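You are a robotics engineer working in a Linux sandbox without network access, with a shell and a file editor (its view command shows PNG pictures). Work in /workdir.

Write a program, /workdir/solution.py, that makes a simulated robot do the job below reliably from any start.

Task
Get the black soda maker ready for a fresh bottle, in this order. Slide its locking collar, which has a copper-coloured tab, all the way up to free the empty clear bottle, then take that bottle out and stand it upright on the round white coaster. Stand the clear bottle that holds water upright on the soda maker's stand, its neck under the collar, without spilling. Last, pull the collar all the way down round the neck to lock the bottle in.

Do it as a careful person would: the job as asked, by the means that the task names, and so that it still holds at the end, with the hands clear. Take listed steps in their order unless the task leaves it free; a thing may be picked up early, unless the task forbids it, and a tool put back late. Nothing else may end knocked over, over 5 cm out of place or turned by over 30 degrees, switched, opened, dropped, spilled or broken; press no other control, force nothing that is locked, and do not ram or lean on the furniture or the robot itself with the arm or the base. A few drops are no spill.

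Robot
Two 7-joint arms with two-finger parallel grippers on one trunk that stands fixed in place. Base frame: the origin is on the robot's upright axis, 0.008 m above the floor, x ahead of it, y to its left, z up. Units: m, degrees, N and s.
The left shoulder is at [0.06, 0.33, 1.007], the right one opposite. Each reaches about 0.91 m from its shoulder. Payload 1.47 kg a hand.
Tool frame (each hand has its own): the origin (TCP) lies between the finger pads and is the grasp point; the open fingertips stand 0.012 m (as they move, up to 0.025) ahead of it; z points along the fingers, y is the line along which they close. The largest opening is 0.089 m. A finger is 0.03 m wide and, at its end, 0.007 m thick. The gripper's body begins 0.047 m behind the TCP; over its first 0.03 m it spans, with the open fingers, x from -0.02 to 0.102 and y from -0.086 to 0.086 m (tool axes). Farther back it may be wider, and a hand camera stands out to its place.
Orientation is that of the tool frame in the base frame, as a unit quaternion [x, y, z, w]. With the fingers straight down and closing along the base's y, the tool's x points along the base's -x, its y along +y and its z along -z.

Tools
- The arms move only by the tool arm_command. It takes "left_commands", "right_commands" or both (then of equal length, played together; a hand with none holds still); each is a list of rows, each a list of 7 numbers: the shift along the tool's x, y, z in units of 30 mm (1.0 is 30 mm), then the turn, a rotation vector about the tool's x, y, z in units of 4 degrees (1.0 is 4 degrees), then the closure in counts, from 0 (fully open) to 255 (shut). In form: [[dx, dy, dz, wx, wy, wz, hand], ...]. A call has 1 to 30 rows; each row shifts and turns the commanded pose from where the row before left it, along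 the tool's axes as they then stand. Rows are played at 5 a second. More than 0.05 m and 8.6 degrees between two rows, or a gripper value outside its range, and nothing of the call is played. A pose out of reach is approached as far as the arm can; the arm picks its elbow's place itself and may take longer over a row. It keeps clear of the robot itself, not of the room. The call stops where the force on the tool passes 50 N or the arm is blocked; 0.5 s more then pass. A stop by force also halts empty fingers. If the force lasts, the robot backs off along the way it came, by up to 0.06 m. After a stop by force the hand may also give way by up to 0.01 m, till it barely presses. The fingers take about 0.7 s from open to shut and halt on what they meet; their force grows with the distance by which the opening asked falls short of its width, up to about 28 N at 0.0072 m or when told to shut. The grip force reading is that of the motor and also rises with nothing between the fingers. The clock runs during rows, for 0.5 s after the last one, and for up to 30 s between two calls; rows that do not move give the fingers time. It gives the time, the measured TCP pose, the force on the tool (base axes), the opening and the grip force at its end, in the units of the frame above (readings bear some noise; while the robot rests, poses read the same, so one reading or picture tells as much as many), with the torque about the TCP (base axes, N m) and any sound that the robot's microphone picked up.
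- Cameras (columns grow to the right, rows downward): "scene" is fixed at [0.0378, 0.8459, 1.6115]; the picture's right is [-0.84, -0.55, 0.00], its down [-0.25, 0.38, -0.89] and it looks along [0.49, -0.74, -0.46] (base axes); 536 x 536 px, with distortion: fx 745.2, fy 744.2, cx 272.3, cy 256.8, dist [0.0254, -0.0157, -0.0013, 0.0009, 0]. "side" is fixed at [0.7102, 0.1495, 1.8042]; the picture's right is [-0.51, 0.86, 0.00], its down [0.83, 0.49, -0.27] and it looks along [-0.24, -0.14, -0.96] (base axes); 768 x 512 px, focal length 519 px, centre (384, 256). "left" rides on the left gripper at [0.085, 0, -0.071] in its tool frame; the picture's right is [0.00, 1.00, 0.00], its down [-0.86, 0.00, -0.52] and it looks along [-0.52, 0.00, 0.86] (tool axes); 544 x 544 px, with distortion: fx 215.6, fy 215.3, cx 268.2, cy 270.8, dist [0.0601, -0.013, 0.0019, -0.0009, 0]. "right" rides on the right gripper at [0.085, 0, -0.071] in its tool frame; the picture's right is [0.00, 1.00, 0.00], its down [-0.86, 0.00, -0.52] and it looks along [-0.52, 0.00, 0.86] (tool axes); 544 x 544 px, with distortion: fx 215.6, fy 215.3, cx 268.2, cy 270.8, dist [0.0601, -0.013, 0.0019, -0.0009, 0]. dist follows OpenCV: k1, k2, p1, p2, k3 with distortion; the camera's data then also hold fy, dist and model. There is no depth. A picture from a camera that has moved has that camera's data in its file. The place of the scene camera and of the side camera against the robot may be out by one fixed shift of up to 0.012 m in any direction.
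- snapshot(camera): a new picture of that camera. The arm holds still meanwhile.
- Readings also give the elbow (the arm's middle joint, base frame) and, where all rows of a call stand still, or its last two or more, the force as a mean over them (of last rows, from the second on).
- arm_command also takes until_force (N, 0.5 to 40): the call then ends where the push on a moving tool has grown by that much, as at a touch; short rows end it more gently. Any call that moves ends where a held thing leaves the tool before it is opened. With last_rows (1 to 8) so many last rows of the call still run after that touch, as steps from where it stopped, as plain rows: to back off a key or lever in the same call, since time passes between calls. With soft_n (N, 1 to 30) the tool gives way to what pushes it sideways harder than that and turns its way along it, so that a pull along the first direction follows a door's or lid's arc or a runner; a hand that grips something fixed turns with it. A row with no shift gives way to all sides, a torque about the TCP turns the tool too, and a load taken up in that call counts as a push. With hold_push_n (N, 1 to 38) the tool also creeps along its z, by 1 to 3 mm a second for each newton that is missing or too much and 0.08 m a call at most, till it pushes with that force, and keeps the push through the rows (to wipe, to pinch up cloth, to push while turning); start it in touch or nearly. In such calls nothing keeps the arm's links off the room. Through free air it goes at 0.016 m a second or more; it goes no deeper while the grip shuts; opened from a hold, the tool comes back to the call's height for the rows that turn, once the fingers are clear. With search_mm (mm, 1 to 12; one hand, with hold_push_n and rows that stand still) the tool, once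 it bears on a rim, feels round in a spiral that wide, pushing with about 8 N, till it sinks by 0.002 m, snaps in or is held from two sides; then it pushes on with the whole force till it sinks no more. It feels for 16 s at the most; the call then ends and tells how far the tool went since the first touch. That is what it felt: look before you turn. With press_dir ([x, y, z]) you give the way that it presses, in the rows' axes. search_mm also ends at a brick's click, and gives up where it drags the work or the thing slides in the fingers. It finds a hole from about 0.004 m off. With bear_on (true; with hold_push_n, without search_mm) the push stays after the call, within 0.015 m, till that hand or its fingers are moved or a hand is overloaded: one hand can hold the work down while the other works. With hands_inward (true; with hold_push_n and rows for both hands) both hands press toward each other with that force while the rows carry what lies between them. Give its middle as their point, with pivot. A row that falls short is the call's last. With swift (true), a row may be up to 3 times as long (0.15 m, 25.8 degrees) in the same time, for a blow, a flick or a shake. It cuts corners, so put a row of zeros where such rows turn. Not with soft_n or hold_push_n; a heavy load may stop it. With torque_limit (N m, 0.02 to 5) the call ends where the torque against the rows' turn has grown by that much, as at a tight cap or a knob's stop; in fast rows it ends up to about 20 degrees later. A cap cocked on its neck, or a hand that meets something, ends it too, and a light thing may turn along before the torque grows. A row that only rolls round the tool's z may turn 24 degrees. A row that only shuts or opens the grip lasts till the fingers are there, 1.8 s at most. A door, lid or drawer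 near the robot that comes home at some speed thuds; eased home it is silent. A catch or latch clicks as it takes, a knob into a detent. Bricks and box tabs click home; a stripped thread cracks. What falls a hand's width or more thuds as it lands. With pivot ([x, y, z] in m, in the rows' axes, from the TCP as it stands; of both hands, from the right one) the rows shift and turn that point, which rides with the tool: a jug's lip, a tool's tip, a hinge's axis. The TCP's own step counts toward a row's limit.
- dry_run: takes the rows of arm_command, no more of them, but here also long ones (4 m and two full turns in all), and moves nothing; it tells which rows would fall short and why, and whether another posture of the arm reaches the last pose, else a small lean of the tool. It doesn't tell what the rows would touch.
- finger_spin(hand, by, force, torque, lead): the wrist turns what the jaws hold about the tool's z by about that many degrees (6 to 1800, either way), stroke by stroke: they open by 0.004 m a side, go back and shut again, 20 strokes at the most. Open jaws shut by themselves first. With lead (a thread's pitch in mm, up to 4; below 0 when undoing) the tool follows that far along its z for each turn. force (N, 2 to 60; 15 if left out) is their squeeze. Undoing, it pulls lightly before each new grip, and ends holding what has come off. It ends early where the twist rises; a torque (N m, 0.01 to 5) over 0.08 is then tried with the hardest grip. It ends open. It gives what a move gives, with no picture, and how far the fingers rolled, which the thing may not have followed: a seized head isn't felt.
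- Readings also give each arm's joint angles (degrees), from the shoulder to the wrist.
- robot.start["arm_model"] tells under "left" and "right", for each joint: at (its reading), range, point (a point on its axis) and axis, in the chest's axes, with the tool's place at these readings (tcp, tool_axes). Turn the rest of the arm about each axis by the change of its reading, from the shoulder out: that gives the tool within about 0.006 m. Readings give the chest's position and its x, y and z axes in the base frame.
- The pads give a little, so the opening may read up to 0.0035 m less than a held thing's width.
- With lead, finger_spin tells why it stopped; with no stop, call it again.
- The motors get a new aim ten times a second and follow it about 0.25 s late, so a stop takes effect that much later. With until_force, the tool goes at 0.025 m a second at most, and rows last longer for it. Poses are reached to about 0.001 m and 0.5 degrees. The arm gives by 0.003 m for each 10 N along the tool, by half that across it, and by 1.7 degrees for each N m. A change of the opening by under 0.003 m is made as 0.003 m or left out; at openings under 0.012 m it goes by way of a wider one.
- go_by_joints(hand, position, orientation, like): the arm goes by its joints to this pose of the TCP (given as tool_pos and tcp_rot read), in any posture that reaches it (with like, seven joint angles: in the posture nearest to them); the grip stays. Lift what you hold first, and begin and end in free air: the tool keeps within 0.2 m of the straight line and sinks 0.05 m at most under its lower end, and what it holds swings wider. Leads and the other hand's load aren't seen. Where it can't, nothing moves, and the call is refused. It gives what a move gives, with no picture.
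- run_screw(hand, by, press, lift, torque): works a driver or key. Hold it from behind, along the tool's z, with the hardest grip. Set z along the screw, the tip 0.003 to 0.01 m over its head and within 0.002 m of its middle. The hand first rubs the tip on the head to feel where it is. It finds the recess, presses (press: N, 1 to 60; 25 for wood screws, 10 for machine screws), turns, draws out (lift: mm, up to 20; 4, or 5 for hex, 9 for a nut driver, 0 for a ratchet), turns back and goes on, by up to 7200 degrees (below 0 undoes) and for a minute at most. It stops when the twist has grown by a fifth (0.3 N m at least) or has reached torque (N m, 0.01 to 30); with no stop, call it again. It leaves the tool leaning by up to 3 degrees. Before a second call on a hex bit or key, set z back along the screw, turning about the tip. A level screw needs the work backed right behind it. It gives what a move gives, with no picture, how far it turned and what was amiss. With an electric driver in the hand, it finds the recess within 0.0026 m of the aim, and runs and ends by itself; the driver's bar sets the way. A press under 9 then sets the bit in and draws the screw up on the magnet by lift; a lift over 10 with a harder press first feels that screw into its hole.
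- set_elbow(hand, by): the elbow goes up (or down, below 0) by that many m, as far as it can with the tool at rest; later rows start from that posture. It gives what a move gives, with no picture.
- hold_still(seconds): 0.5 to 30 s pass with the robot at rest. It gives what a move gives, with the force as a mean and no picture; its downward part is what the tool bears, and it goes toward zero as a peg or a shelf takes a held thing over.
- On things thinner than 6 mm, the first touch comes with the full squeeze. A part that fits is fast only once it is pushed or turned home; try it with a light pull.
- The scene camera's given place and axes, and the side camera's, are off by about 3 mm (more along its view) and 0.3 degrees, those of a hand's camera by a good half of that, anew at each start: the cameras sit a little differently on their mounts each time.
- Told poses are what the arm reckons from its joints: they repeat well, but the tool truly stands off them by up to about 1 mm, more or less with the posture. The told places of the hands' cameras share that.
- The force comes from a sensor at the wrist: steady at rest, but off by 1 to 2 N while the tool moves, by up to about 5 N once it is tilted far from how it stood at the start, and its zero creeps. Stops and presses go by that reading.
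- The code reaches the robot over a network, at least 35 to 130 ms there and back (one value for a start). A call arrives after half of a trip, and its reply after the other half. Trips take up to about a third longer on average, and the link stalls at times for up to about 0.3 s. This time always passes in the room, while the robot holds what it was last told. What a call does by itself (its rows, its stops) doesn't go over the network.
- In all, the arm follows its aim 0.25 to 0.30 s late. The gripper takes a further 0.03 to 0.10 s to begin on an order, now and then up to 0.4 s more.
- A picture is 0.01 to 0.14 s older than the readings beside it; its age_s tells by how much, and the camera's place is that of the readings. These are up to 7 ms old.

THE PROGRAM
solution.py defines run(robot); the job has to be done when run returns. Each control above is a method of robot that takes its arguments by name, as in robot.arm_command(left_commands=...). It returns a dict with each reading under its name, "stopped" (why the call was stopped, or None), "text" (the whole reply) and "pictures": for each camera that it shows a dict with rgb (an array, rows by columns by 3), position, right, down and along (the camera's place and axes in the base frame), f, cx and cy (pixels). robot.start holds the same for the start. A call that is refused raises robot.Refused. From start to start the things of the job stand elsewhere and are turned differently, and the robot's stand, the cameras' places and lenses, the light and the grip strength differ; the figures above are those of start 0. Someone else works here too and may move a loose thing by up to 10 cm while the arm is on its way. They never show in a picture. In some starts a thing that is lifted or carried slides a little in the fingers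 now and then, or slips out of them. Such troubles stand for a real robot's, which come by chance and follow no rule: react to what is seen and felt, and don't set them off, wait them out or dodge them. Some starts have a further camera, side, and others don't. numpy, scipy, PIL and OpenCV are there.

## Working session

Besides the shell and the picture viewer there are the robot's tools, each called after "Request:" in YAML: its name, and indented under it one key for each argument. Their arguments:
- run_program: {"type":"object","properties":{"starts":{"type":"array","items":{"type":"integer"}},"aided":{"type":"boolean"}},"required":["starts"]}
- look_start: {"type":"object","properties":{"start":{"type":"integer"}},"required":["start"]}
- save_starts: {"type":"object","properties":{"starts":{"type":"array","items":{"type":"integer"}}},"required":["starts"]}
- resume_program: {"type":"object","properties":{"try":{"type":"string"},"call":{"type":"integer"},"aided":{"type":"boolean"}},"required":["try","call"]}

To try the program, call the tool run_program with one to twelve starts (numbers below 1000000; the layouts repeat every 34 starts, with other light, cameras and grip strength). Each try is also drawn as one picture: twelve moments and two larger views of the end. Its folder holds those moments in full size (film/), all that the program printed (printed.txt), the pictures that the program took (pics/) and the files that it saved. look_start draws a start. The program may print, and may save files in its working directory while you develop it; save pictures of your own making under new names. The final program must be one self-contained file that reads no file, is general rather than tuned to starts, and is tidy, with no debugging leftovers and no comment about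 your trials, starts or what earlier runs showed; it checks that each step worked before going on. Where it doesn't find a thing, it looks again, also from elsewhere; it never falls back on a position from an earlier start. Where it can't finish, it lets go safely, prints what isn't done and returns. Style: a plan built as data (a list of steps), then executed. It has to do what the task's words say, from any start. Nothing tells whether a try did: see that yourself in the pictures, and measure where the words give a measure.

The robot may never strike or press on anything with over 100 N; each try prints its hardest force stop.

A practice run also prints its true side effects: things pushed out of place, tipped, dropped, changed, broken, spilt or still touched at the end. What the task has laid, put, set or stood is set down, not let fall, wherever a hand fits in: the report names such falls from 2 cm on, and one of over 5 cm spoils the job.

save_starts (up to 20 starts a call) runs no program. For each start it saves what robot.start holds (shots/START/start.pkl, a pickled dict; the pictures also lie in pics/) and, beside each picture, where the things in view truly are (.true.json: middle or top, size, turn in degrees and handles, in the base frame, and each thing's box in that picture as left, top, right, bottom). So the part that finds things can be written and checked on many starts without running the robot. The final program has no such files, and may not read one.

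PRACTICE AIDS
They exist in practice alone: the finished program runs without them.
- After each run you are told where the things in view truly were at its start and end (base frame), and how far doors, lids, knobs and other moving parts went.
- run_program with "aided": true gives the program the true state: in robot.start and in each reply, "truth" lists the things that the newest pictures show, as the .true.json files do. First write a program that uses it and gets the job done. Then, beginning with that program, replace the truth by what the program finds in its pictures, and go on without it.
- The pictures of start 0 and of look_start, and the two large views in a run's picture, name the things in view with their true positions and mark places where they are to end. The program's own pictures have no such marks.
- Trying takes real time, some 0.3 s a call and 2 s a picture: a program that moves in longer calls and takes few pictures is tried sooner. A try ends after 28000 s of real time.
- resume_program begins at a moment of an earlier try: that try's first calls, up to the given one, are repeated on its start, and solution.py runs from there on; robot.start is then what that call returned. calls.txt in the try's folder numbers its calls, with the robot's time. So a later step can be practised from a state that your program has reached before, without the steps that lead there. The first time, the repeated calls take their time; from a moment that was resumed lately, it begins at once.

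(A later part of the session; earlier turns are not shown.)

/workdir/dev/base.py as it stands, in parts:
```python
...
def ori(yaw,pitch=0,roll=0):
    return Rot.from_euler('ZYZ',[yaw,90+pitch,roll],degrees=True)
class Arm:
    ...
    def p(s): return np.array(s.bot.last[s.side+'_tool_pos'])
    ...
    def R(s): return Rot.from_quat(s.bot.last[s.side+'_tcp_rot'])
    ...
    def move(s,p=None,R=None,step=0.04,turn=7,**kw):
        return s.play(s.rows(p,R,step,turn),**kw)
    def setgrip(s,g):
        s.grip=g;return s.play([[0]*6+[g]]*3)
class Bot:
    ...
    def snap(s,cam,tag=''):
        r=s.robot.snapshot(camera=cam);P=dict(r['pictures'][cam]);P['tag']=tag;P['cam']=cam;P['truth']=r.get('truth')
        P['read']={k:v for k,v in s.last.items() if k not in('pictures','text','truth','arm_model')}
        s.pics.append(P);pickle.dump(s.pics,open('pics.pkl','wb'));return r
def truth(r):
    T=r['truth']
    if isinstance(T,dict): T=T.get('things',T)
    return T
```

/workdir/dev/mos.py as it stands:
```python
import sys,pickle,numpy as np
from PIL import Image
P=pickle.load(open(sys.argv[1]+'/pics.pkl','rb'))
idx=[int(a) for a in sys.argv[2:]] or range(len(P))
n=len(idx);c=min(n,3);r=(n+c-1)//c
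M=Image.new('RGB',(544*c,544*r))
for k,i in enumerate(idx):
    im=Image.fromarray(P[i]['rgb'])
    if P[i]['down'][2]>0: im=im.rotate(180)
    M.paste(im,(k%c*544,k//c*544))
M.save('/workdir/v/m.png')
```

View /workdir/v/m.png

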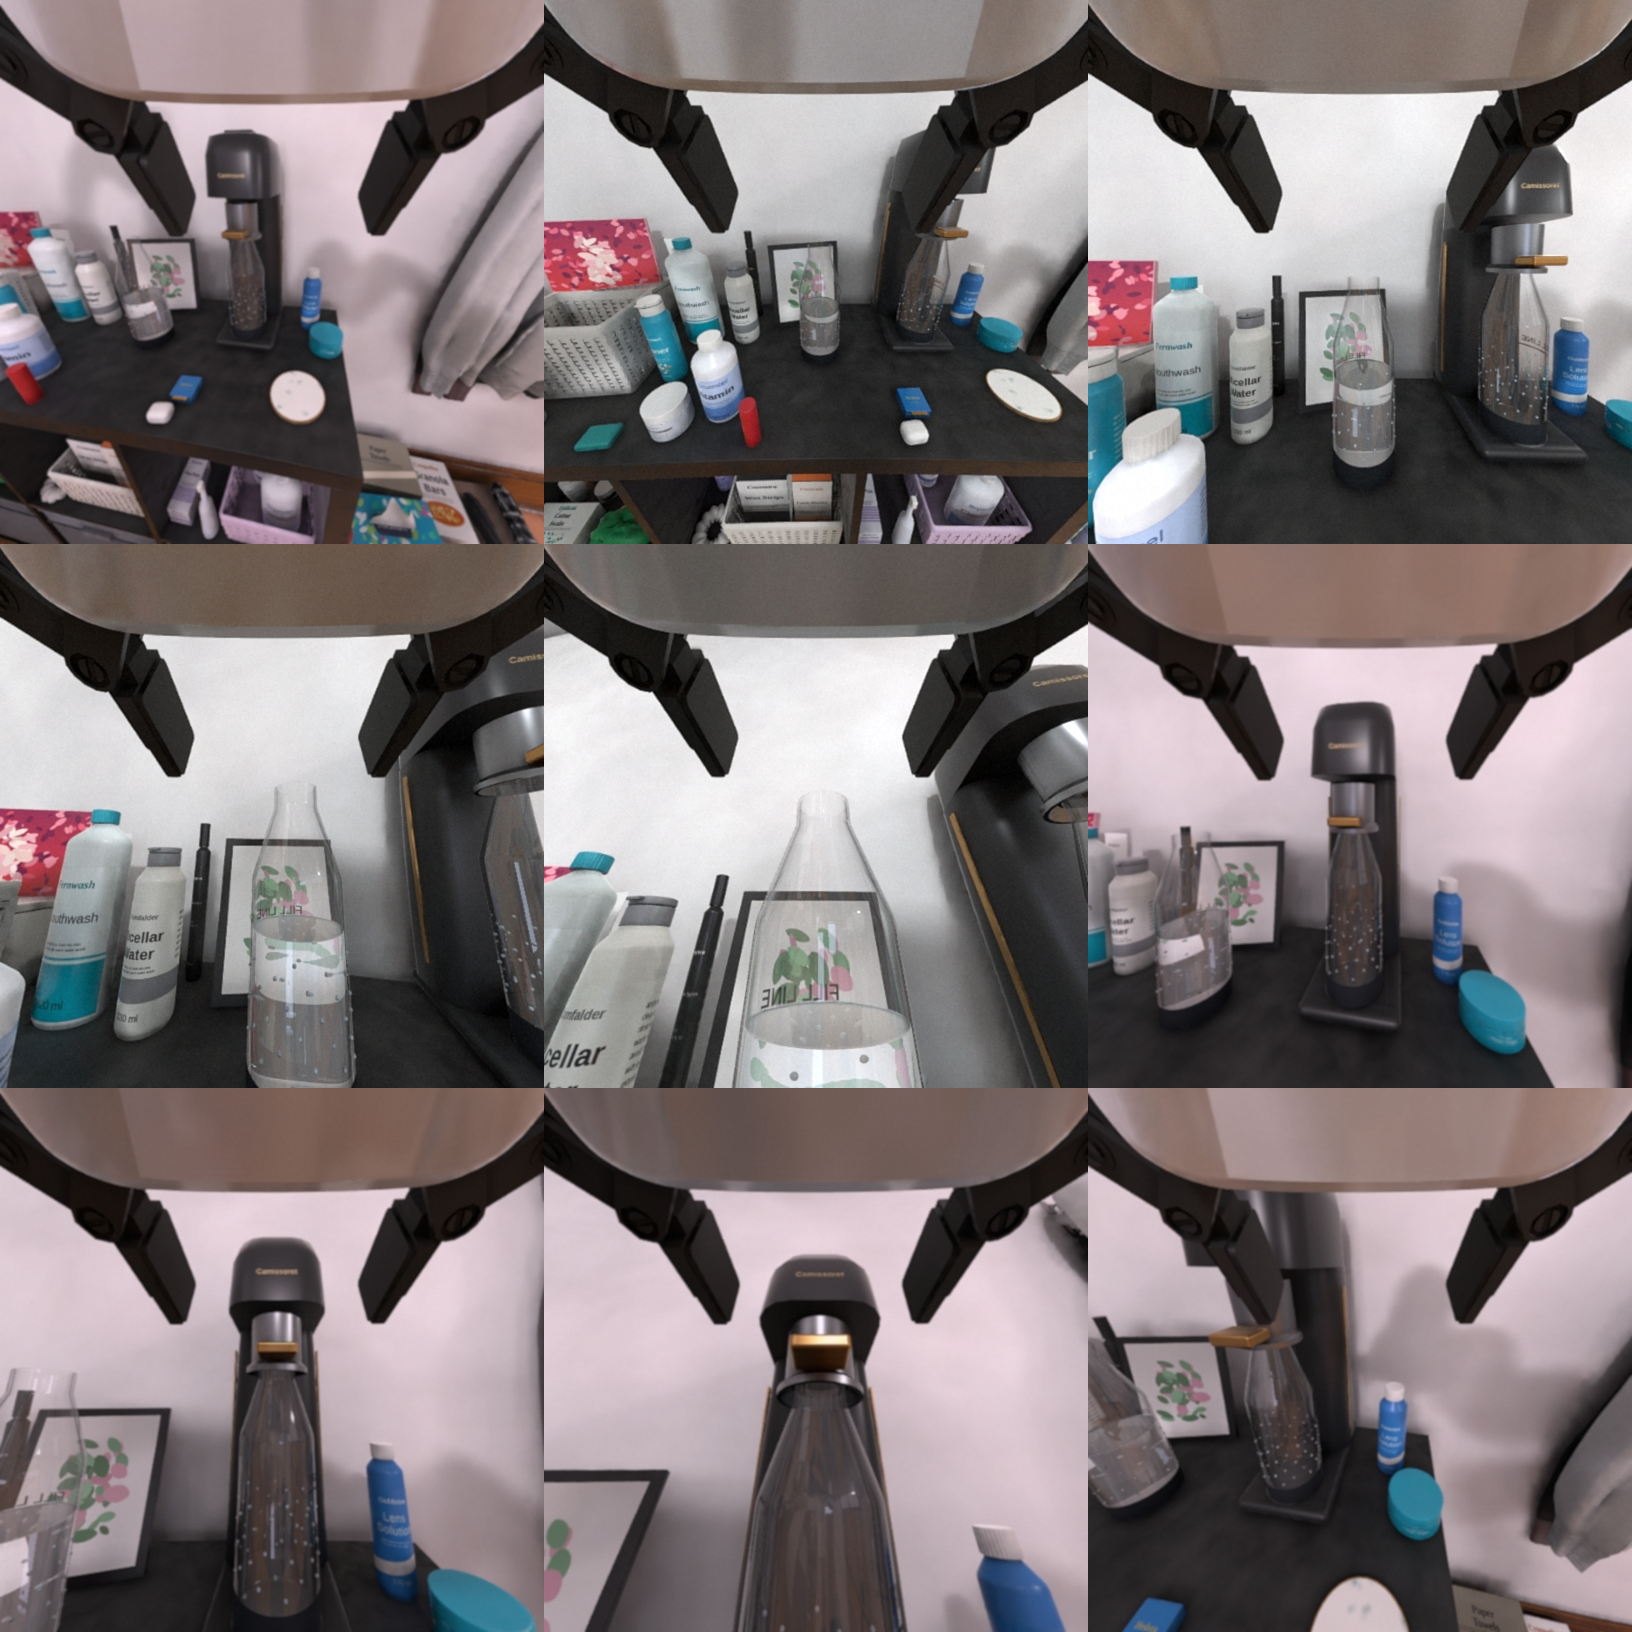

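```bash
cd /workdir && cat > dev/cam.py <<'E'
import numpy as np, cv2, pickle
def proj(P,X):
    X=np.asarray(X,float)-P['position']
    z=X@P['along'];x=X@P['right']/z;y=X@P['down']/z
    if 'dist' in P:
        k1,k2,p1,p2,k3=P['dist'];r2=np.minimum(x*x+y*y,4);g=1+k1*r2+k2*r2**2+k3*r2**3
        x,y=x*g+2*p1*x*y+p2*(r2+2*x*x),y*g+p1*(r2+2*y*y)+2*p2*x*y
    return np.stack([P['f']*x+P['cx'],P.get('fy',P['f'])*y+P['cy']],-1)
def rect(P,o,u,v,ur,vr,res=0.0004,grid=0.01,gam=0.7):
    a=np.arange(ur[0],ur[1],res);b=np.arange(vr[1],vr[0],-res)
    X=np.array(o)+a[None,:,None]*np.array(u)+b[:,None,None]*np.array(v)
    uv=proj(P,X).astype(np.float32)
    im=cv2.remap(P['rgb'],uv[...,0],uv[...,1],cv2.INTER_CUBIC)
    im=(255*(im/255.)**gam).astype(np.uint8)
    for g in np.arange(np.ceil(ur[0]/grid)*grid,ur[1],grid):
        x=int(round((g-ur[0])/res))
        for h in np.arange(np.ceil(vr[0]/grid)*grid,vr[1],grid):
            y=int(round((vr[1]-h)/res));cv2.circle(im,(x,y),1,(255,0,0) if abs(g)>1e-6 else (0,255,0),-1)
        if round(g*100)%2==0:cv2.putText(im,'%d'%round(g*1000),(x-10,12),0,0.4,(255,255,0))
    for h in np.arange(np.ceil(vr[0]/grid)*grid,vr[1],grid):
        y=int(round((vr[1]-h)/res));cv2.putText(im,'%d'%round(h*1000),(0,y+4),0,0.4,(0,255,0))
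    return im
def facing(P,o):
    d=np.array(o)-P['position'];d[2]=0;d/=np.linalg.norm(d);return np.array([d[1],-d[0],0])
def save(im,n='/workdir/v/z.png'): cv2.imwrite(n,im[...,::-1])
E
cd dev; python3 -c "
from cam import *
P=pickle.load(open('../runs/003_start0/pics.pkl','rb'))
b=[0.704,0.173,0.762];S=[0.751,-0.047,0.782]
ims=[rect(P[i],o,facing(P[i],o),[0,0,1],(-.075,.075),(-.04,.33)) for i,o in[(2,b),(3,b),(7,S),(2,S)]]
save(np.hstack(ims))
for i in range(len(P)):print(i,P[i]['position']-S)
"
```

```text
0 [-0.407  -0.1455  0.3386]
1 [-0.4148  0.2136  0.3391]
2 [-0.3298  0.2141  0.2506]
3 [-0.2573  0.1988  0.1552]
4 [-0.1936  0.195   0.1265]
5 [-0.7132  0.8929  0.8295]
6 [-0.3044 -0.0717  0.2704]
7 [-0.2564 -0.0033  0.1943]
8 [-0.1712 -0.0021  0.1641]
9 [-0.2103 -0.0029  0.2537]
10 [-0.2166 -0.1514  0.3091]
11 [-0.7132  0.8929  0.8295]
12 [-0.1695  0.2291  0.3575]
13 [-0.7132  0.8929  0.8295]
```

View /workdir/v/z.png

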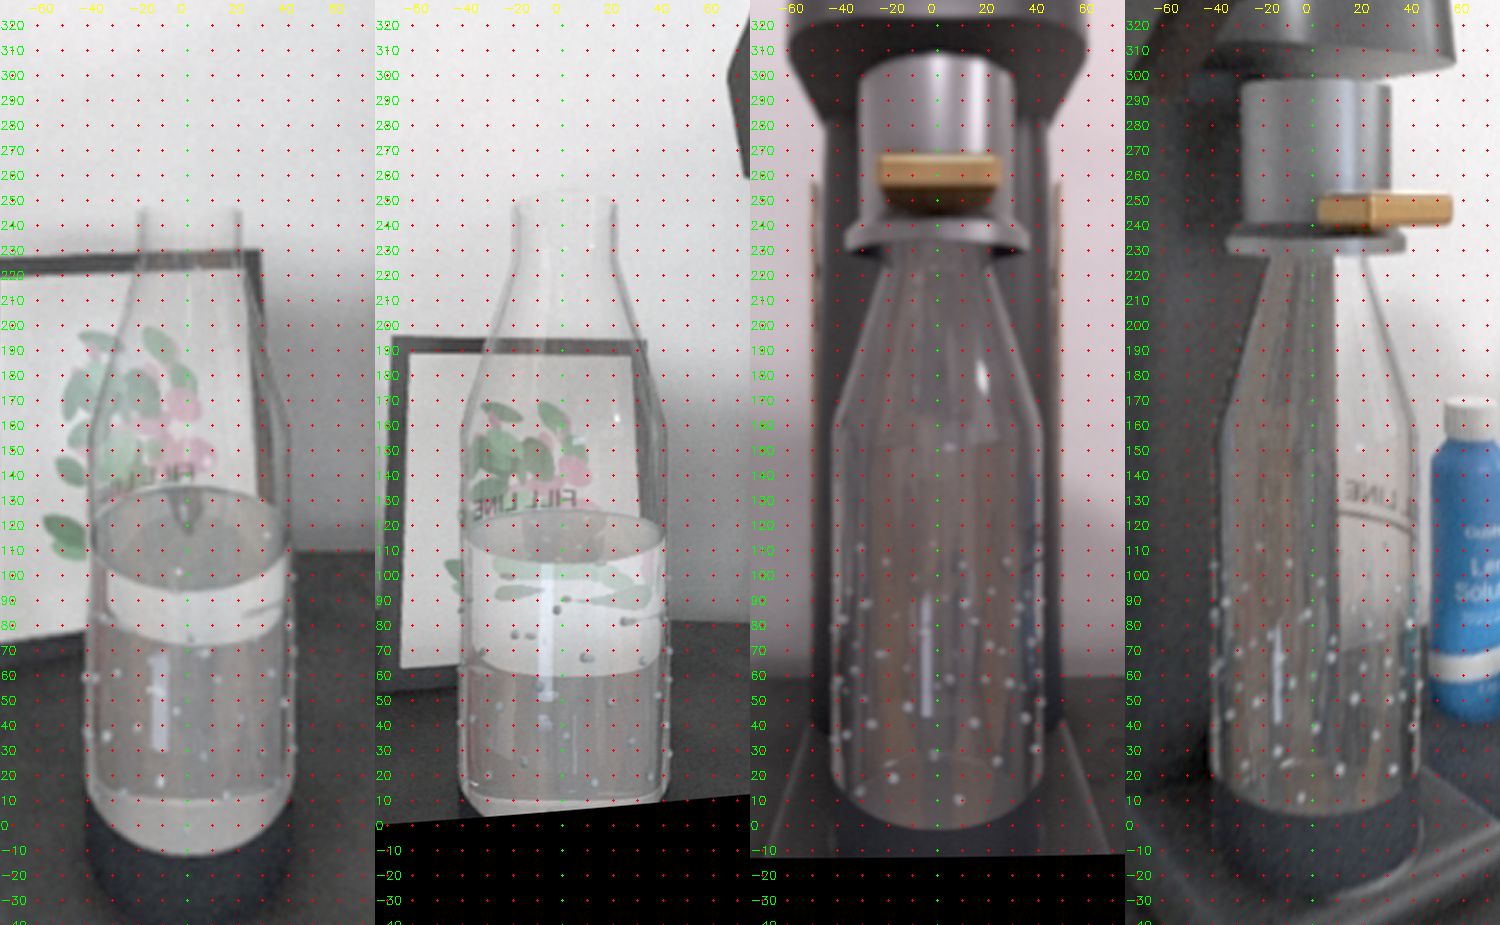

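```bash
cd /workdir/dev; cat >> cam.py <<'E'
import sys;sys.path.insert(0,'/workdir')
import json,glob
def shot(s):
    st=pickle.load(open(f'/workdir/shots/{s}/start.pkl','rb'))
    T={}
    for f in sorted(glob.glob(f'/workdir/shots/{s}/pics/*.true.json')):
        for t in json.load(open(f))['things']: T[t['name']+str(t.get('centre',t.get('top')))]=t
    return st,parse(list(T.values()))
def parse(T):
    stand=[t for t in T if t['name']=='soda maker stand'][0];S=np.array(stand['top']);a=np.radians(stand['yaw']+90)
    co=[t for t in T if 'coaster' in t['name']][0]
    b=max([t for t in T if t['name']=='soda bottle'],key=lambda t:np.hypot(t['centre'][0]-S[0],t['centre'][1]-S[1]))
    return dict(S=S,yaw=stand['yaw']+90,ex=np.array([np.cos(a),np.sin(a),0]),ey=np.array([-np.sin(a),np.cos(a),0]),co=np.array([*co['centre'][:2],co['foot_top_z'][1]]),b=np.array([*b['centre'][:2],b['foot_top_z'][0]]))
E
python3 -c "
from cam import *
ez=np.array([0,0,1.])
ims=[]
for s,off in[(16,0),(18,0.05)]:
    st,T=shot(s);ims.append(rect(st['pictures']['scene'],T['S']+off*T['ey'],T['ex'],ez,(-.09,.19),(-.04,.43),res=0.0005))
P=pickle.load(open('../runs/003_start0/pics.pkl','rb'));st,T=shot(0)
ims.append(rect(P[12],T['S']+0.05*T['ey'],T['ex'],ez,(-.09,.19),(-.04,.43),res=0.0005))
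save(np.hstack(ims))
ims=[rect(P[i],T['S']-0.002*ez,-T['ey'],T['ex'],(-.1,.1),(-.1,.2),res=0.0005,gam=0.5) for i in(6,10,12)]
im=cv2.resize(P[12]['rgb'][::-1,::-1],(600,600),interpolation=cv2.INTER_CUBIC)
save(np.hstack([i[:600] for i in ims]+[im]),'/workdir/v/m.png')
"
```

```text
(no output)
```

View /workdir/v/z.png

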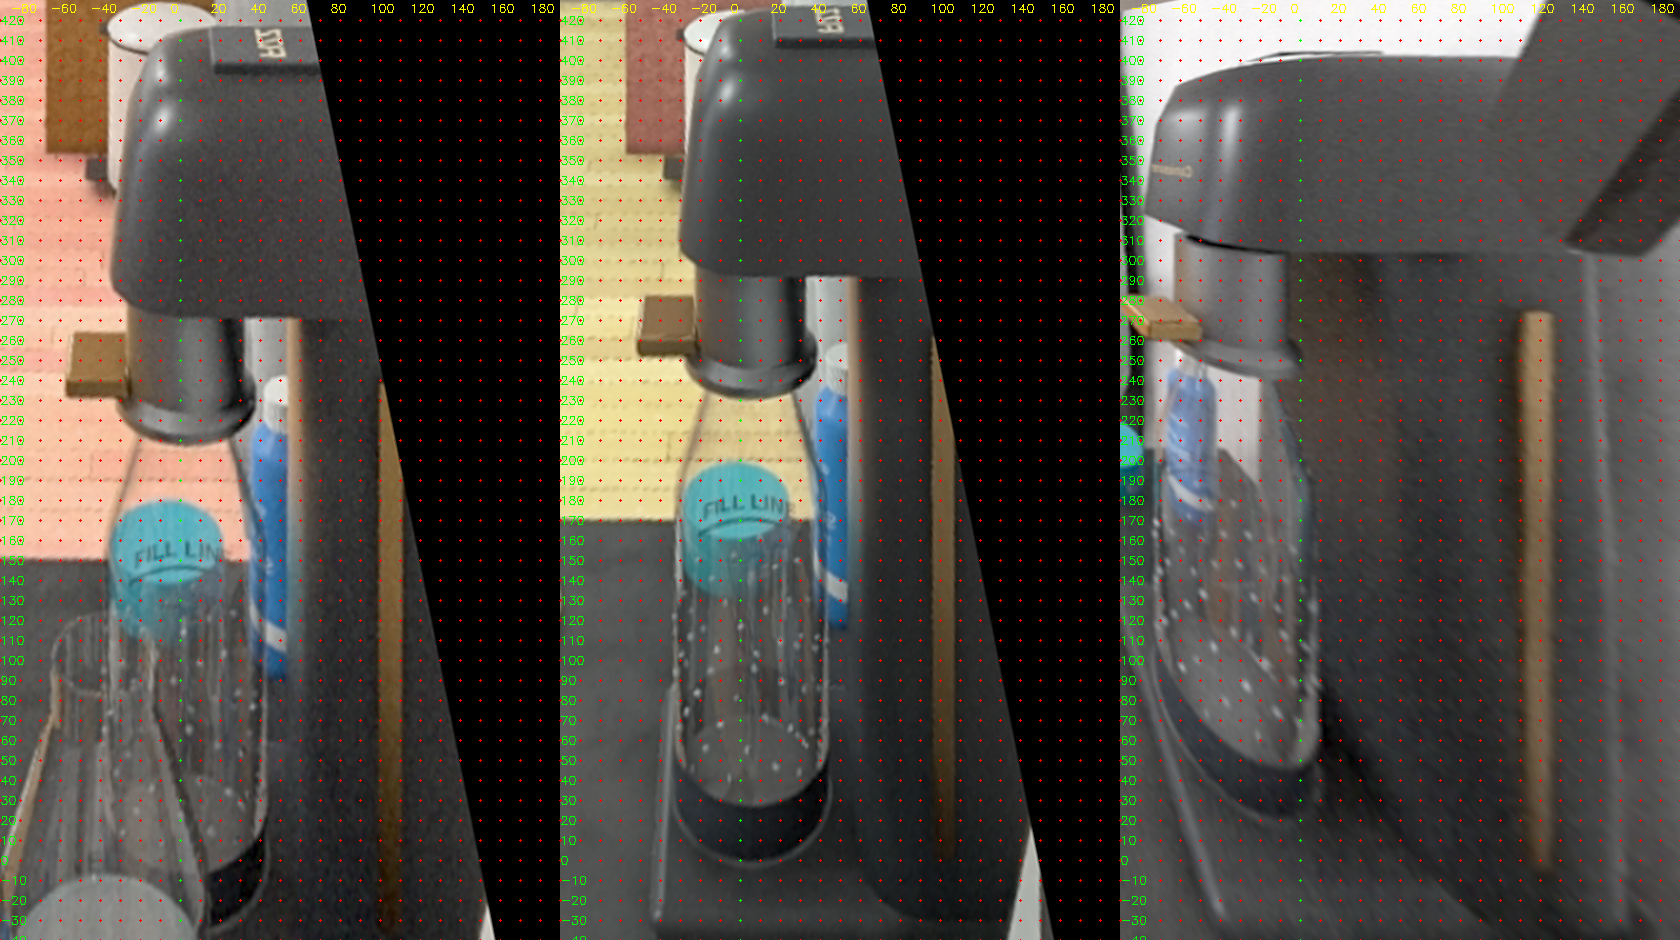

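View /workdir/v/m.png

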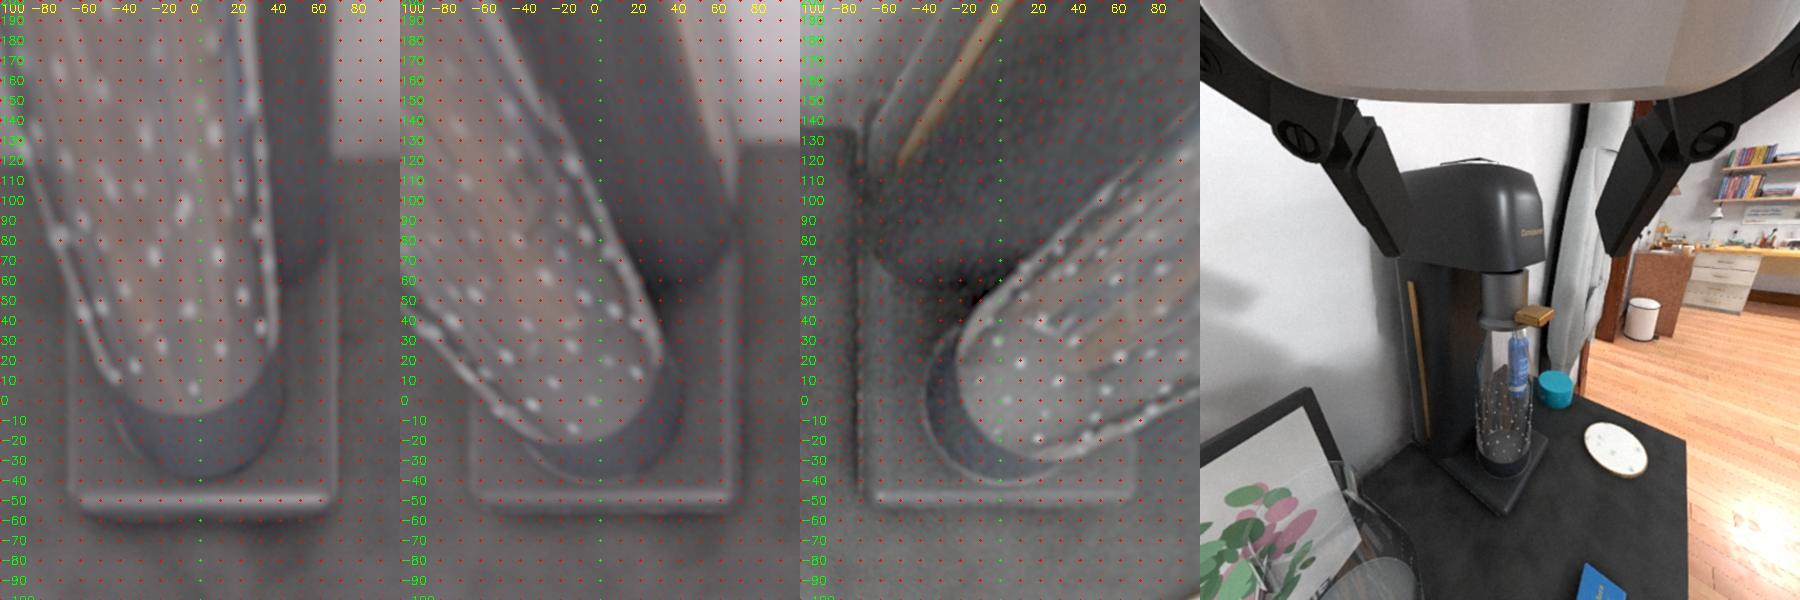

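```bash
cd /workdir && cat > dev/e2.py <<'E'
def dirv(y): return np.array([np.cos(np.radians(y)),np.sin(np.radians(y)),0])
UP=np.array([0,0,1.])
def run(robot):
    B=Bot(robot);L,R=B.L,B.Rr
    T=truth(robot.start)
    st=[t for t in T if t['name']=='soda maker stand'][0];S=np.array(st['top']);yaw=st['yaw']+90
    M=Rot.from_euler('z',yaw,degrees=True);W=lambda *v:S+M.apply(v)
    def look(cam='scene',tag=''):
        T=truth(B.snap(cam,tag))
        bs=[t for t in T if t['name']=='soda bottle'];co=[t for t in T if 'coaster' in t['name']]
        print('TRUTH',tag,[(t['centre'],t['tilt'],t['foot_top_z'][0]) for t in bs],[t['centre'] for t in co],[t['now'] for t in T if 'collar' in t['name']])
        return [np.array([*t['centre'][:2],t['foot_top_z'][0]]) for t in bs],[np.array(t['centre'])+0.003*UP for t in co]
    R.move(W(-0.28,-0.08,0.33),ori(yaw-10,45));look('right')
    L.move(W(-0.30,0.25,0.33),ori(yaw+15,45));look('left')
    R.move(W(-0.14,0,0.218),ori(yaw));look('right');R.setgrip(255)
    R.move(W(-0.068,0,0.218),ori(yaw),step=0.02);look('right')
    R.move(W(-0.068,0,0.235),ori(yaw),step=0.002,until_force=1.5)
    for h in(0.24,0.25):R.move(W(-0.068,0,h),ori(yaw),step=0.004)
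    R.move(W(-0.068,0,0.275),ori(yaw),step=0.002,until_force=8);look('right')
    R.move(R.p-0.008*UP);R.move(W(-0.12,0,0.24),ori(yaw));R.setgrip(0);look('right')
    def take(A,b,y):
        A.move(b-0.007*dirv(y)+0.24*UP,ori(y),step=0.015);look(A.side,'around')
        A.setgrip(255);look(A.side,'shut')
        A.move(A.p+0.006*UP,step=0.003);look(A.side,'lifted')
    def put(A,y):
        A.move(A.p-0.04*UP,step=0.002,until_force=3);look(A.side,'down')
        A.setgrip(0);look(A.side,'open')
        A.move(A.p-0.09*dirv(y),step=0.015)
    take(R,S,yaw)
    R.move(W(-0.10,0,0.246),ori(yaw),step=0.01);bs,co=look(tag='out')
    y=yaw-25
    R.move(co[0]-0.007*dirv(y)+0.26*UP,ori(y),step=0.01,turn=3);bs,co=look(tag='over')
    R.move(co[0]-0.007*dirv(y)+0.25*UP,ori(y),step=0.01,turn=3)
    put(R,y)
    R.move(R.p+0.13*UP+[0,-0.05,0],ori(y,40));bs,co=look(tag='clear')
    b=max(bs,key=lambda b:b[1]);y=yaw+10
    L.move(b-0.11*dirv(y)+0.24*UP,ori(y));bs,co=look('left');b=max(bs,key=lambda b:b[1])
    L.move(b-0.10*dirv(y)+0.24*UP,ori(y))
    take(L,b,y)
    L.move(L.p+0.02*UP,step=0.005);look(tag='up')
    y=yaw-10
    L.move(W(-0.06,0.08,0.247),ori(y),step=0.01,turn=3);look('left','near')
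    L.move(S-0.007*dirv(y)+0.246*UP,ori(y),step=0.01,turn=3);look('left','in')
    put(L,y);look('left')
    L.move(W(-0.05,0,0.31)-0.06*dirv(y));L.setgrip(255)
    t=W(-0.05,0,0)-0.018*dirv(y)
    L.move(t+0.31*UP,step=0.01);look('left')
    L.move(t+0.295*UP,step=0.002,until_force=1.5)
    for h in(0.288,0.278):L.move(t+h*UP,step=0.004)
    L.move(t+0.255*UP,step=0.002,until_force=8);look('left');print(B.last['text'])
    L.move(L.p+0.008*UP);L.move(L.p-0.1*dirv(y));look()
E
cat dev/base.py dev/e2.py > solution.py
```

```text
(no output)
```

Request:
run_program:
  starts: [0]
  aided: true

```text
start 0: the program ran to its end; ended at 86 s after 69 calls; force stops 0; side effects: none; picture: runs/004_start0/film.png
truly, at the start (base frame, m): soda maker sealing collar middle [0.744, -0.047, 1.031], slid to 0.0358 (shut 0.0, open 0.036); soda bottle middle [0.751, -0.047, 0.905], turned 1.0 degrees; blank coaster middle [0.615, -0.178, 0.765], turned 27.0 degrees; soda bottle middle [0.704, 0.173, 0.885], turned 127.0 degrees; soda maker stand top [0.751, -0.047, 0.782], turned -89.0 degrees
truly, at the end (base frame, m): soda maker sealing collar middle [0.744, -0.047, 1.031], slid to 0.0358 (shut 0.0, open 0.036); soda bottle middle [0.614, -0.175, 0.891], turned -24.0 degrees; blank coaster middle [0.615, -0.178, 0.765], turned 27.0 degrees; soda bottle middle [0.751, -0.048, 0.905], turned 106.0 degrees; soda maker stand top [0.751, -0.047, 0.782], turned -89.0 degrees; soda maker gas button middle [0.793, -0.046, 1.188], slid to -0.0 (shut 0.0, open 0.005); soda maker middle [0.803, -0.046, 0.974], turned -89.0 degrees; blush compact lid middle [0.584, 0.017, 0.776], turned to -0.0 degrees (shut 0.0, open 120.0); blush compact middle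 [0.585, 0.017, 0.768], turned -87.0 degrees; earbud case middle [0.539, 0.033, 0.773], turned -81.0 degrees; lens solution bottle cap middle [0.819, -0.19, 0.915], turned -96.0 degrees; lens solution bottle middle [0.819, -0.19, 0.839], turned -96.0 degrees; hair wax jar lid middle [0.747, -0.229, 0.797], turned -85.0 degrees; hair wax jar middle [0.747, -0.229, 0.781], turned -85.0 degrees; lipstick cap middle [0.531, 0.268, 0.814], turned -88.0 degrees; vitamin bottle cap middle [0.582, 0.329, 0.9], turned -81.0 degrees
truly, parts that move: soda maker sealing collar slides from 0 (shut) to 36 (open) mm: 35.8 at the start, -0 to 35.8 on the way, 35.8 at the end; soda maker gas button slides from 0 (shut) to 5 (open) mm: -0 at the start, -0 to -0 on the way, -0 at the end; blush compact lid turns from 0 (shut) to 120 (open) degrees: -0 at the start, -0 to -0 on the way, -0 at the end; toner bottle lid turns from 0 (shut) to 130 (open) degrees: -0 at the start, -0 to -0 on the way, -0 at the end; micellar water bottle lid turns from 0 (shut) to 130 (open) degrees: -0 at the start, -0 to -0 on the way, -0 at the end
.178, 0.765]] [0.0]
 left t 77.5 [ 0.6835 -0.045   1.0844] [-9.3 -0.1  0.3] F [-0.4, 0.8, 1.7] M [0.06, 0.17, -0.1] w 0.0 21.9 q [9.1, 23.6, 32.6, 103.0, -139.0, 48.5, -44.7] stopped in row 6 (left hand): the force on the tool changed by as much as was asked; the commanded pose now lies on the row's line, as far along as the tool got None
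 left t 78.9 [ 0.683  -0.0451  1.071 ] [-9.1  0.   0. ] F [0.7, 1.2, 3.4] M [0.06, 0.14, -0.07] w 0.0 22.1 q [9.6, 24.6, 32.3, 103.7, -140.1, 50.1, -43.1] None None
 left t 80.2 [ 0.683  -0.0452  1.0598] [-9.1  0.   0. ] F [-0.2, 0.6, 3.8] M [0.07, 0.2, -0.06] w 0.0 22.2 q [9.9, 25.6, 32.1, 104.3, -141.1, 51.2, -42.1] None None
 left t 83.1 [ 0.6827 -0.0451  1.0488] [-9.2 -0.7 -0.2] F [-0.5, 0.2, 2.3] M [0.07, 0.21, -0.07] w 0.0 21.9 q [10.5, 26.6, 31.7, 105.0, -142.4, 53.1, -40.6] stopped in row 11 (left hand): the force on the tool changed by as much as was asked; the commanded pose now lies on the row's line, as far along as the tool got None
TRUTH  [([0.614, -0.175, 0.891], 0, 0.768), ([0.751, -0.048, 0.905], 0, 0.782)] [[0.615, -0.178, 0.765]] [0.0358]
clock: 83.1
left_tool_pos: [0.6827, -0.0451, 1.0488]
left_tcp_rot: [0.055, 0.701, -0.058, 0.709]
left_force: [-0.5, 0.2, 2.3]
left_moment: [0.07, 0.21, -0.07]
left_grip_width: 0.0
left_finger_force: 21.9
left_joint angles: [10.5, 26.6, 31.7, 105.0, -142.4, 53.1, -40.6]
left_elbow: [0.2231, 0.2719, 1.2489]
right_tool_pos: [0.526, -0.1877, 1.1379]
right_tcp_rot: [0.191, 0.886, -0.088, 0.413]
right_force: [0.1, 0.3, 0.1]
right_moment: [-0.02, 0.03, -0.04]
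right_grip_width: 0.0884
right_finger_force: 0.0
right_joint angles: [51.7, -21.2, -16.4, 124.6, -57.5, 59.6, -97.0]
right_elbow: [0.0349, -0.3849, 1.2979]
left joints allow a turn about the tool's z of: [140.0, -260.0]
chest position: [0.0001, -0.0001, 1.0069]
chest axes: [[1.0, 0.0, 0.0], [0.0, 1.0, 0.0], [0.0, 0.0, 1.0]]
stopped in row 11 (left hand): the force on the tool changed by as much as was asked; the commanded pose now lies on the row's line, as far along as the tool got
 left t 84.1 [ 0.6835 -0.0445  1.0561] [-9.1  0.   0. ] F [-0.5, 0.0, 1.2] M [0.06, 0.2, -0.02] w 0.0 22.5 q [10.2, 25.7, 31.7, 104.4, -141.0, 51.3, -41.8] None None
 left t 85.3 [ 0.5843 -0.0288  1.0561] [-9.1  0.   0. ] F [-0.5, 0.4, 0.6] M [0.05, 0.13, -0.08] w 0.0 22.5 q [11.3, 9.5, 34.3, 124.2, -134.8, 55.6, -36.1] None None
TRUTH  [([0.614, -0.175, 0.891], 0, 0.768), ([0.751, -0.048, 0.905], 0, 0.782)] [[0.615, -0.178, 0.765]] [0.0358]
```

```bash
cd /workdir; sed -e 's/stopped in row.*/STOP/; s/ q \[[^]]*\]//; s/None//g' runs/004_start0/printed.txt | head -62 | cut -c1-150; python3 - <<'E'
import pickle
P=pickle.load(open('runs/004_start0/pics.pkl','rb'))
print([(i,p['cam'][0],p['tag']) for i,p in enumerate(P)])
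E
python3 dev/mos.py runs/004_start0 3 5 8 14 15 17 20 23 24
```

```text
 right t 2.1 [ 0.4723 -0.1308  1.1121] [-9.1 45.  -0.2] F [0.1, 0.1, 0.0] M [0.0, 0.01, -0.01] w 0.0888 0.0  
TRUTH  [([0.751, -0.047, 0.905], 0, 0.782), ([0.704, 0.173, 0.885], 0, 0.762)] [[0.615, -0.178, 0.765]] [0.0358]
 left t 4.4 [0.4464 0.1974 1.112 ] [15.9 45.  -0. ] F [-0.4, 0.2, 0.7] M [-0.04, 0.04, -0.04] w 0.0888 0.2  
TRUTH  [([0.751, -0.047, 0.905], 0, 0.782), ([0.704, 0.173, 0.885], 0, 0.762)] [[0.615, -0.178, 0.765]] [0.0358]
 right t 6.6 [ 0.611  -0.0491  1.0012] [ 1.1 -0.   0.1] F [0.2, 0.0, 0.6] M [-0.01, 0.08, -0.01] w 0.0888 0.1  
TRUTH  [([0.751, -0.047, 0.905], 0, 0.782), ([0.704, 0.173, 0.885], 0, 0.762)] [[0.615, -0.178, 0.765]] [0.0358]
 right t 8.6 [ 0.6112 -0.0494  1.    ] [ 1.1 -0.1 -0. ] F [0.2, 0.1, 0.5] M [-0.01, 0.06, -0.01] w 0.0 22.3  
 right t 10.1 [ 0.6831 -0.048   1.0001] [ 1.1 -0.2  0.1] F [-0.1, 0.3, -0.1] M [-0.01, -0.01, -0.03] w 0.0 22.9  
TRUTH  [([0.751, -0.047, 0.905], 0, 0.782), ([0.704, 0.173, 0.885], 0, 0.762)] [[0.615, -0.178, 0.765]] [0.0358]
 right t 12.2 [ 0.6831 -0.0486  1.0079] [1.1 0.  0. ] F [-0.6, -0.1, 0.5] M [0.0, 0.09, 0.0] w 0.0 22.0 STOP
 right t 14.5 [ 0.6825 -0.0481  1.0197] [1.1 0.  0. ] F [0.0, -0.1, 0.2] M [-0.01, 0.03, 0.02] w 0.0 23.0  
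 right t 16.0 [ 0.6826 -0.0477  1.0308] [0.6 0.  0. ] F [-1.5, -0.9, -3.2] M [0.0, 0.05, -0.02] w 0.0 22.5  
 right t 18.8 [ 0.6822 -0.0479  1.0438] [0.8 0.6 0. ] F [-1.1, -0.8, -5.0] M [0.02, 0.06, 0.03] w 0.0 21.6 STOP
TRUTH  [([0.751, -0.047, 0.905], 0, 0.782), ([0.704, 0.173, 0.885], 0, 0.762)] [[0.615, -0.178, 0.765]] [-0.0]
 right t 20.6 [ 0.6828 -0.0478  1.0368] [0.8 0.2 0.2] F [0.0, 0.2, 0.4] M [0.0, 0.06, -0.02] w 0.0 22.6  
 right t 21.6 [ 0.6309 -0.0488  1.0229] [ 1.4  0.  -0.1] F [0.2, 0.0, 0.4] M [0.0, 0.05, 0.0] w 0.0 22.4  
 right t 23.5 [ 0.6312 -0.0491  1.0225] [1.3 0.  0. ] F [0.2, 0.0, 0.5] M [0.0, 0.08, 0.0] w 0.0888 0.0  
TRUTH  [([0.751, -0.047, 0.905], 0, 0.782), ([0.704, 0.173, 0.885], 0, 0.762)] [[0.615, -0.178, 0.765]] [0.0]
 right t 26.7 [ 0.7443 -0.0478  1.0224] [ 1.1 -0.1 -0.1] F [-0.1, -0.1, 0.5] M [-0.01, 0.08, 0.02] w 0.0888 0.1  
TRUTH around [([0.751, -0.047, 0.905], 0, 0.782), ([0.704, 0.173, 0.885], 0, 0.762)] [[0.615, -0.178, 0.765]] [0.0]
 right t 28.7 [ 0.7442 -0.0477  1.0225] [ 1.  -0.2 -0.2] F [-0.2, 0.0, 0.3] M [-0.04, 0.04, 0.01] w 0.04 28.0  
TRUTH shut [([0.751, -0.047, 0.905], 0, 0.782), ([0.704, 0.173, 0.885], 0, 0.762)] [[0.615, -0.178, 0.765]] [0.0]
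 right t 30.1 [ 0.7441 -0.048   1.0283] [ 1.1 -0.1 -0.1] F [-0.1, 0.3, -0.9] M [-0.01, 0.08, -0.04] w 0.04 27.8  
TRUTH lifted [([0.751, -0.047, 0.911], 0, 0.788), ([0.704, 0.173, 0.885], 0, 0.762)] [[0.615, -0.178, 0.765]] [0.0]
 right t 32.9 [ 0.6513 -0.0475  1.0289] [ 1.1  0.  -0.1] F [0.0, 0.4, -0.8] M [-0.01, 0.08, -0.05] w 0.04 28.0  
TRUTH out [([0.658, -0.047, 0.911], 0, 0.788), ([0.704, 0.173, 0.885], 0, 0.762)] [[0.615, -0.178, 0.765]] [0.0]
 right t 36.5 [ 0.608  -0.1753  1.0276] [-24.4   0.    0.1] F [0.2, 0.2, -1.0] M [0.02, 0.06, -0.03] w 0.04 27.7  
TRUTH over [([0.614, -0.177, 0.91], 1, 0.787), ([0.704, 0.173, 0.885], 0, 0.762)] [[0.615, -0.178, 0.765]] [0.0]
 right t 37.5 [ 0.6087 -0.1741  1.0182] [-23.8   0.    0. ] F [0.4, 0.2, -0.8] M [0.03, 0.09, -0.04] w 0.04 28.0  
 right t 39.6 [ 0.6084 -0.1743  1.0087] [-23.7   0.    0. ] F [-0.2, 0.0, 0.4] M [-0.03, 0.06, 0.01] w 0.04 27.7 STOP
TRUTH down [([0.614, -0.176, 0.891], 1, 0.768), ([0.704, 0.173, 0.885], 0, 0.762)] [[0.615, -0.178, 0.765]] [0.0]
 right t 41.4 [ 0.6084 -0.1743  1.0088] [-23.6   0.    0.1] F [0.2, 0.2, 0.4] M [0.01, 0.06, -0.02] w 0.0884 0.1  
TRUTH open [([0.614, -0.175, 0.891], 0, 0.768), ([0.704, 0.173, 0.885], 0, 0.762)] [[0.615, -0.178, 0.765]] [0.0]
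 right t 43.6 [ 0.5261 -0.1375  1.0094] [-23.7   0.    0. ] F [0.2, 0.4, 0.1] M [0.0, 0.01, -0.06] w 0.0884 0.2  
 right t 46.3 [ 0.5261 -0.1878  1.1378] [-24.2  40.    0.1] F [0.3, 0.3, 0.1] M [-0.02, 0.05, -0.04] w 0.0884 0.0  
TRUTH clear [([0.614, -0.175, 0.891], 0, 0.768), ([0.704, 0.173, 0.885], 0, 0.762)] [[0.615, -0.178, 0.765]] [0.0]
 left t 48.6 [0.596  0.1514 1.002 ] [10.7  0.   0. ] F [-0.4, 0.5, 1.4] M [-0.02, 0.25, -0.11] w 0.0888 0.1  
TRUTH  [([0.614, -0.175, 0.891], 0, 0.768), ([0.704, 0.173, 0.885], 0, 0.762)] [[0.615, -0.178, 0.765]] [0.0]
 left t 49.7 [0.6058 0.1545 1.0024] [11.2  0.   0. ] F [-0.5, 0.1, 1.4] M [-0.02, 0.25, -0.05] w 0.0888 0.1  
 left t 51.7 [0.6975 0.1713 1.0016] [11.  0.  0.] F [-0.4, -0.1, 0.8] M [0.0, 0.17, -0.05] w 0.0888 0.0  
TRUTH around [([0.614, -0.175, 0.891], 0, 0.768), ([0.704, 0.173, 0.885], 0, 0.762)] [[0.615, -0.178, 0.765]] [0.0]
 left t 53.5 [0.6974 0.1719 1.0015] [11.  -0.   0.1] F [-0.8, 1.0, 1.2] M [-0.05, 0.22, -0.09] w 0.0412 28.0  
TRUTH shut [([0.614, -0.175, 0.891], 0, 0.768), ([0.704, 0.173, 0.885], 0, 0.762)] [[0.615, -0.178, 0.765]] [0.0]
 left t 54.9 [0.6972 0.1714 1.005 ] [10.9  0.   0. ] F [-0.6, 0.4, -5.8] M [-0.01, 0.26, -0.11] w 0.0412 27.5  
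TRUTH lifted [([0.614, -0.175, 0.891], 0, 0.768), ([0.704, 0.172, 0.888], 0, 0.765)] [[0.615, -0.178, 0.765]] [0.0]
 left t 56.7 [0.6973 0.1713 1.0278] [11.  0.  0.] F [-0.6, 0.6, -5.7] M [-0.01, 0.24, -0.15] w 0.0412 27.8  
TRUTH up [([0.614, -0.175, 0.891], 0, 0.768), ([0.704, 0.172, 0.911], 0, 0.788)] [[0.615, -0.178, 0.765]] [0.0]
 left t 60.3 [0.6893 0.0315 1.0283] [-8.9  0.   0. ] F [-0.8, 0.3, -5.7] M [0.06, 0.23, -0.05] w 0.0412 27.7  
TRUTH near [([0.614, -0.175, 0.891], 0, 0.768), ([0.696, 0.03, 0.912], 0, 0.789)] [[0.615, -0.178, 0.765]] [0.0]
 left t 63.9 [ 0.7447 -0.0454  1.0293] [-9.2  0.   0. ] F [-0.4, 0.5, -6.2] M [0.06, 0.17, -0.09] w 0.0412 27.2  
TRUTH in [([0.614, -0.175, 0.891], 0, 0.768), ([0.751, -0.047, 0.912], 0, 0.79)] [[0.615, -0.178, 0.765]] [0.0]
 left t 66.2 [ 0.7449 -0.0459  1.0215] [-9.2  0.   0. ] F [0.2, -0.2, -3.1] M [0.05, 0.14, -0.06] w 0.0412 28.1 STOP
TRUTH down [([0.614, -0.175, 0.891], 0, 0.768), ([0.751, -0.047, 0.905], 0, 0.782)] [[0.615, -0.178, 0.765]] [0.0]
 left t 68.8 [ 0.744  -0.046   1.0214] [-9.3 -0.1  0.3] F [-0.6, 0.6, 1.3] M [0.07, 0.22, -0.09] w 0.0888 0.0  
TRUTH open [([0.614, -0.175, 0.891], 0, 0.768), ([0.751, -0.048, 0.905], 0, 0.782)] [[0.615, -0.178, 0.765]] [0.0]
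 left t 70.8 [ 0.6545 -0.0318  1.0204] [-9.3 -0.1  0.2] F [-0.5, 0.6, 1.3] M [0.07, 0.22, -0.1] w 0.0888 0.1  
TRUTH  [([0.614, -0.175, 0.891], 0, 0.768), ([0.751, -0.048, 0.905], 0, 0.782)] [[0.615, -0.178, 0.765]] [0.0]
 left t 72.0 [ 0.6426 -0.0378  1.0917] [-9.2  0.   0.3] F [-0.2, 0.5, 1.0] M [0.05, 0.18, -0.08] w 0.0888 0.0  
 left t 73.9 [ 0.6424 -0.0381  1.0922] [-9.3 -0.1  0.3] F [-0.6, 0.1, 1.2] M [0.06, 0.2, -0.04] w 0.0 22.6  
 left t 75.5 [ 0.6836 -0.0451  1.0919] [-9.3 -0.1  0.3] F [-0.4, 0.5, 1.1] M [0.06, 0.21, -0.1] w 0.0 22.4  
TRUTH  [([0.614, -0.175, 0.891], 0, 0.768), ([0.751, -0.048, 0.905], 0, 0.782)] [[0.615, -0.178, 0.765]] [0.0]
 left t 77.5 [ 0.6835 -0.045   1.0844] [-9.3 -0.1  0.3] F [-0.4, 0.8, 1.7] M [0.06, 0.17, -0.1] w 0.0 21.9 STOP
[(0, 'r', ''), (1, 'l', ''), (2, 'r', ''), (3, 'r', ''), (4, 'r', ''), (5, 'r', ''), (6, 'r', 'around'), (7, 'r', 'shut'), (8, 'r', 'lifted'), (9, 's', 'out'), (10, 's', 'over'), (11, 'r', 'down'), (12, 'r', 'open'), (13, 's', 'clear'), (14, 'l', ''), (15, 'l', 'around'), (16, 'l', 'shut'), (17, 'l', 'lifted'), (18, 's', 'up'), (19, 'l', 'near'), (20, 'l', 'in'), (21, 'l', 'down'), (22, 'l', 'open'), (23, 'l', ''), (24, 'l', ''), (25, 'l', ''), (26, 's', '')]
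```

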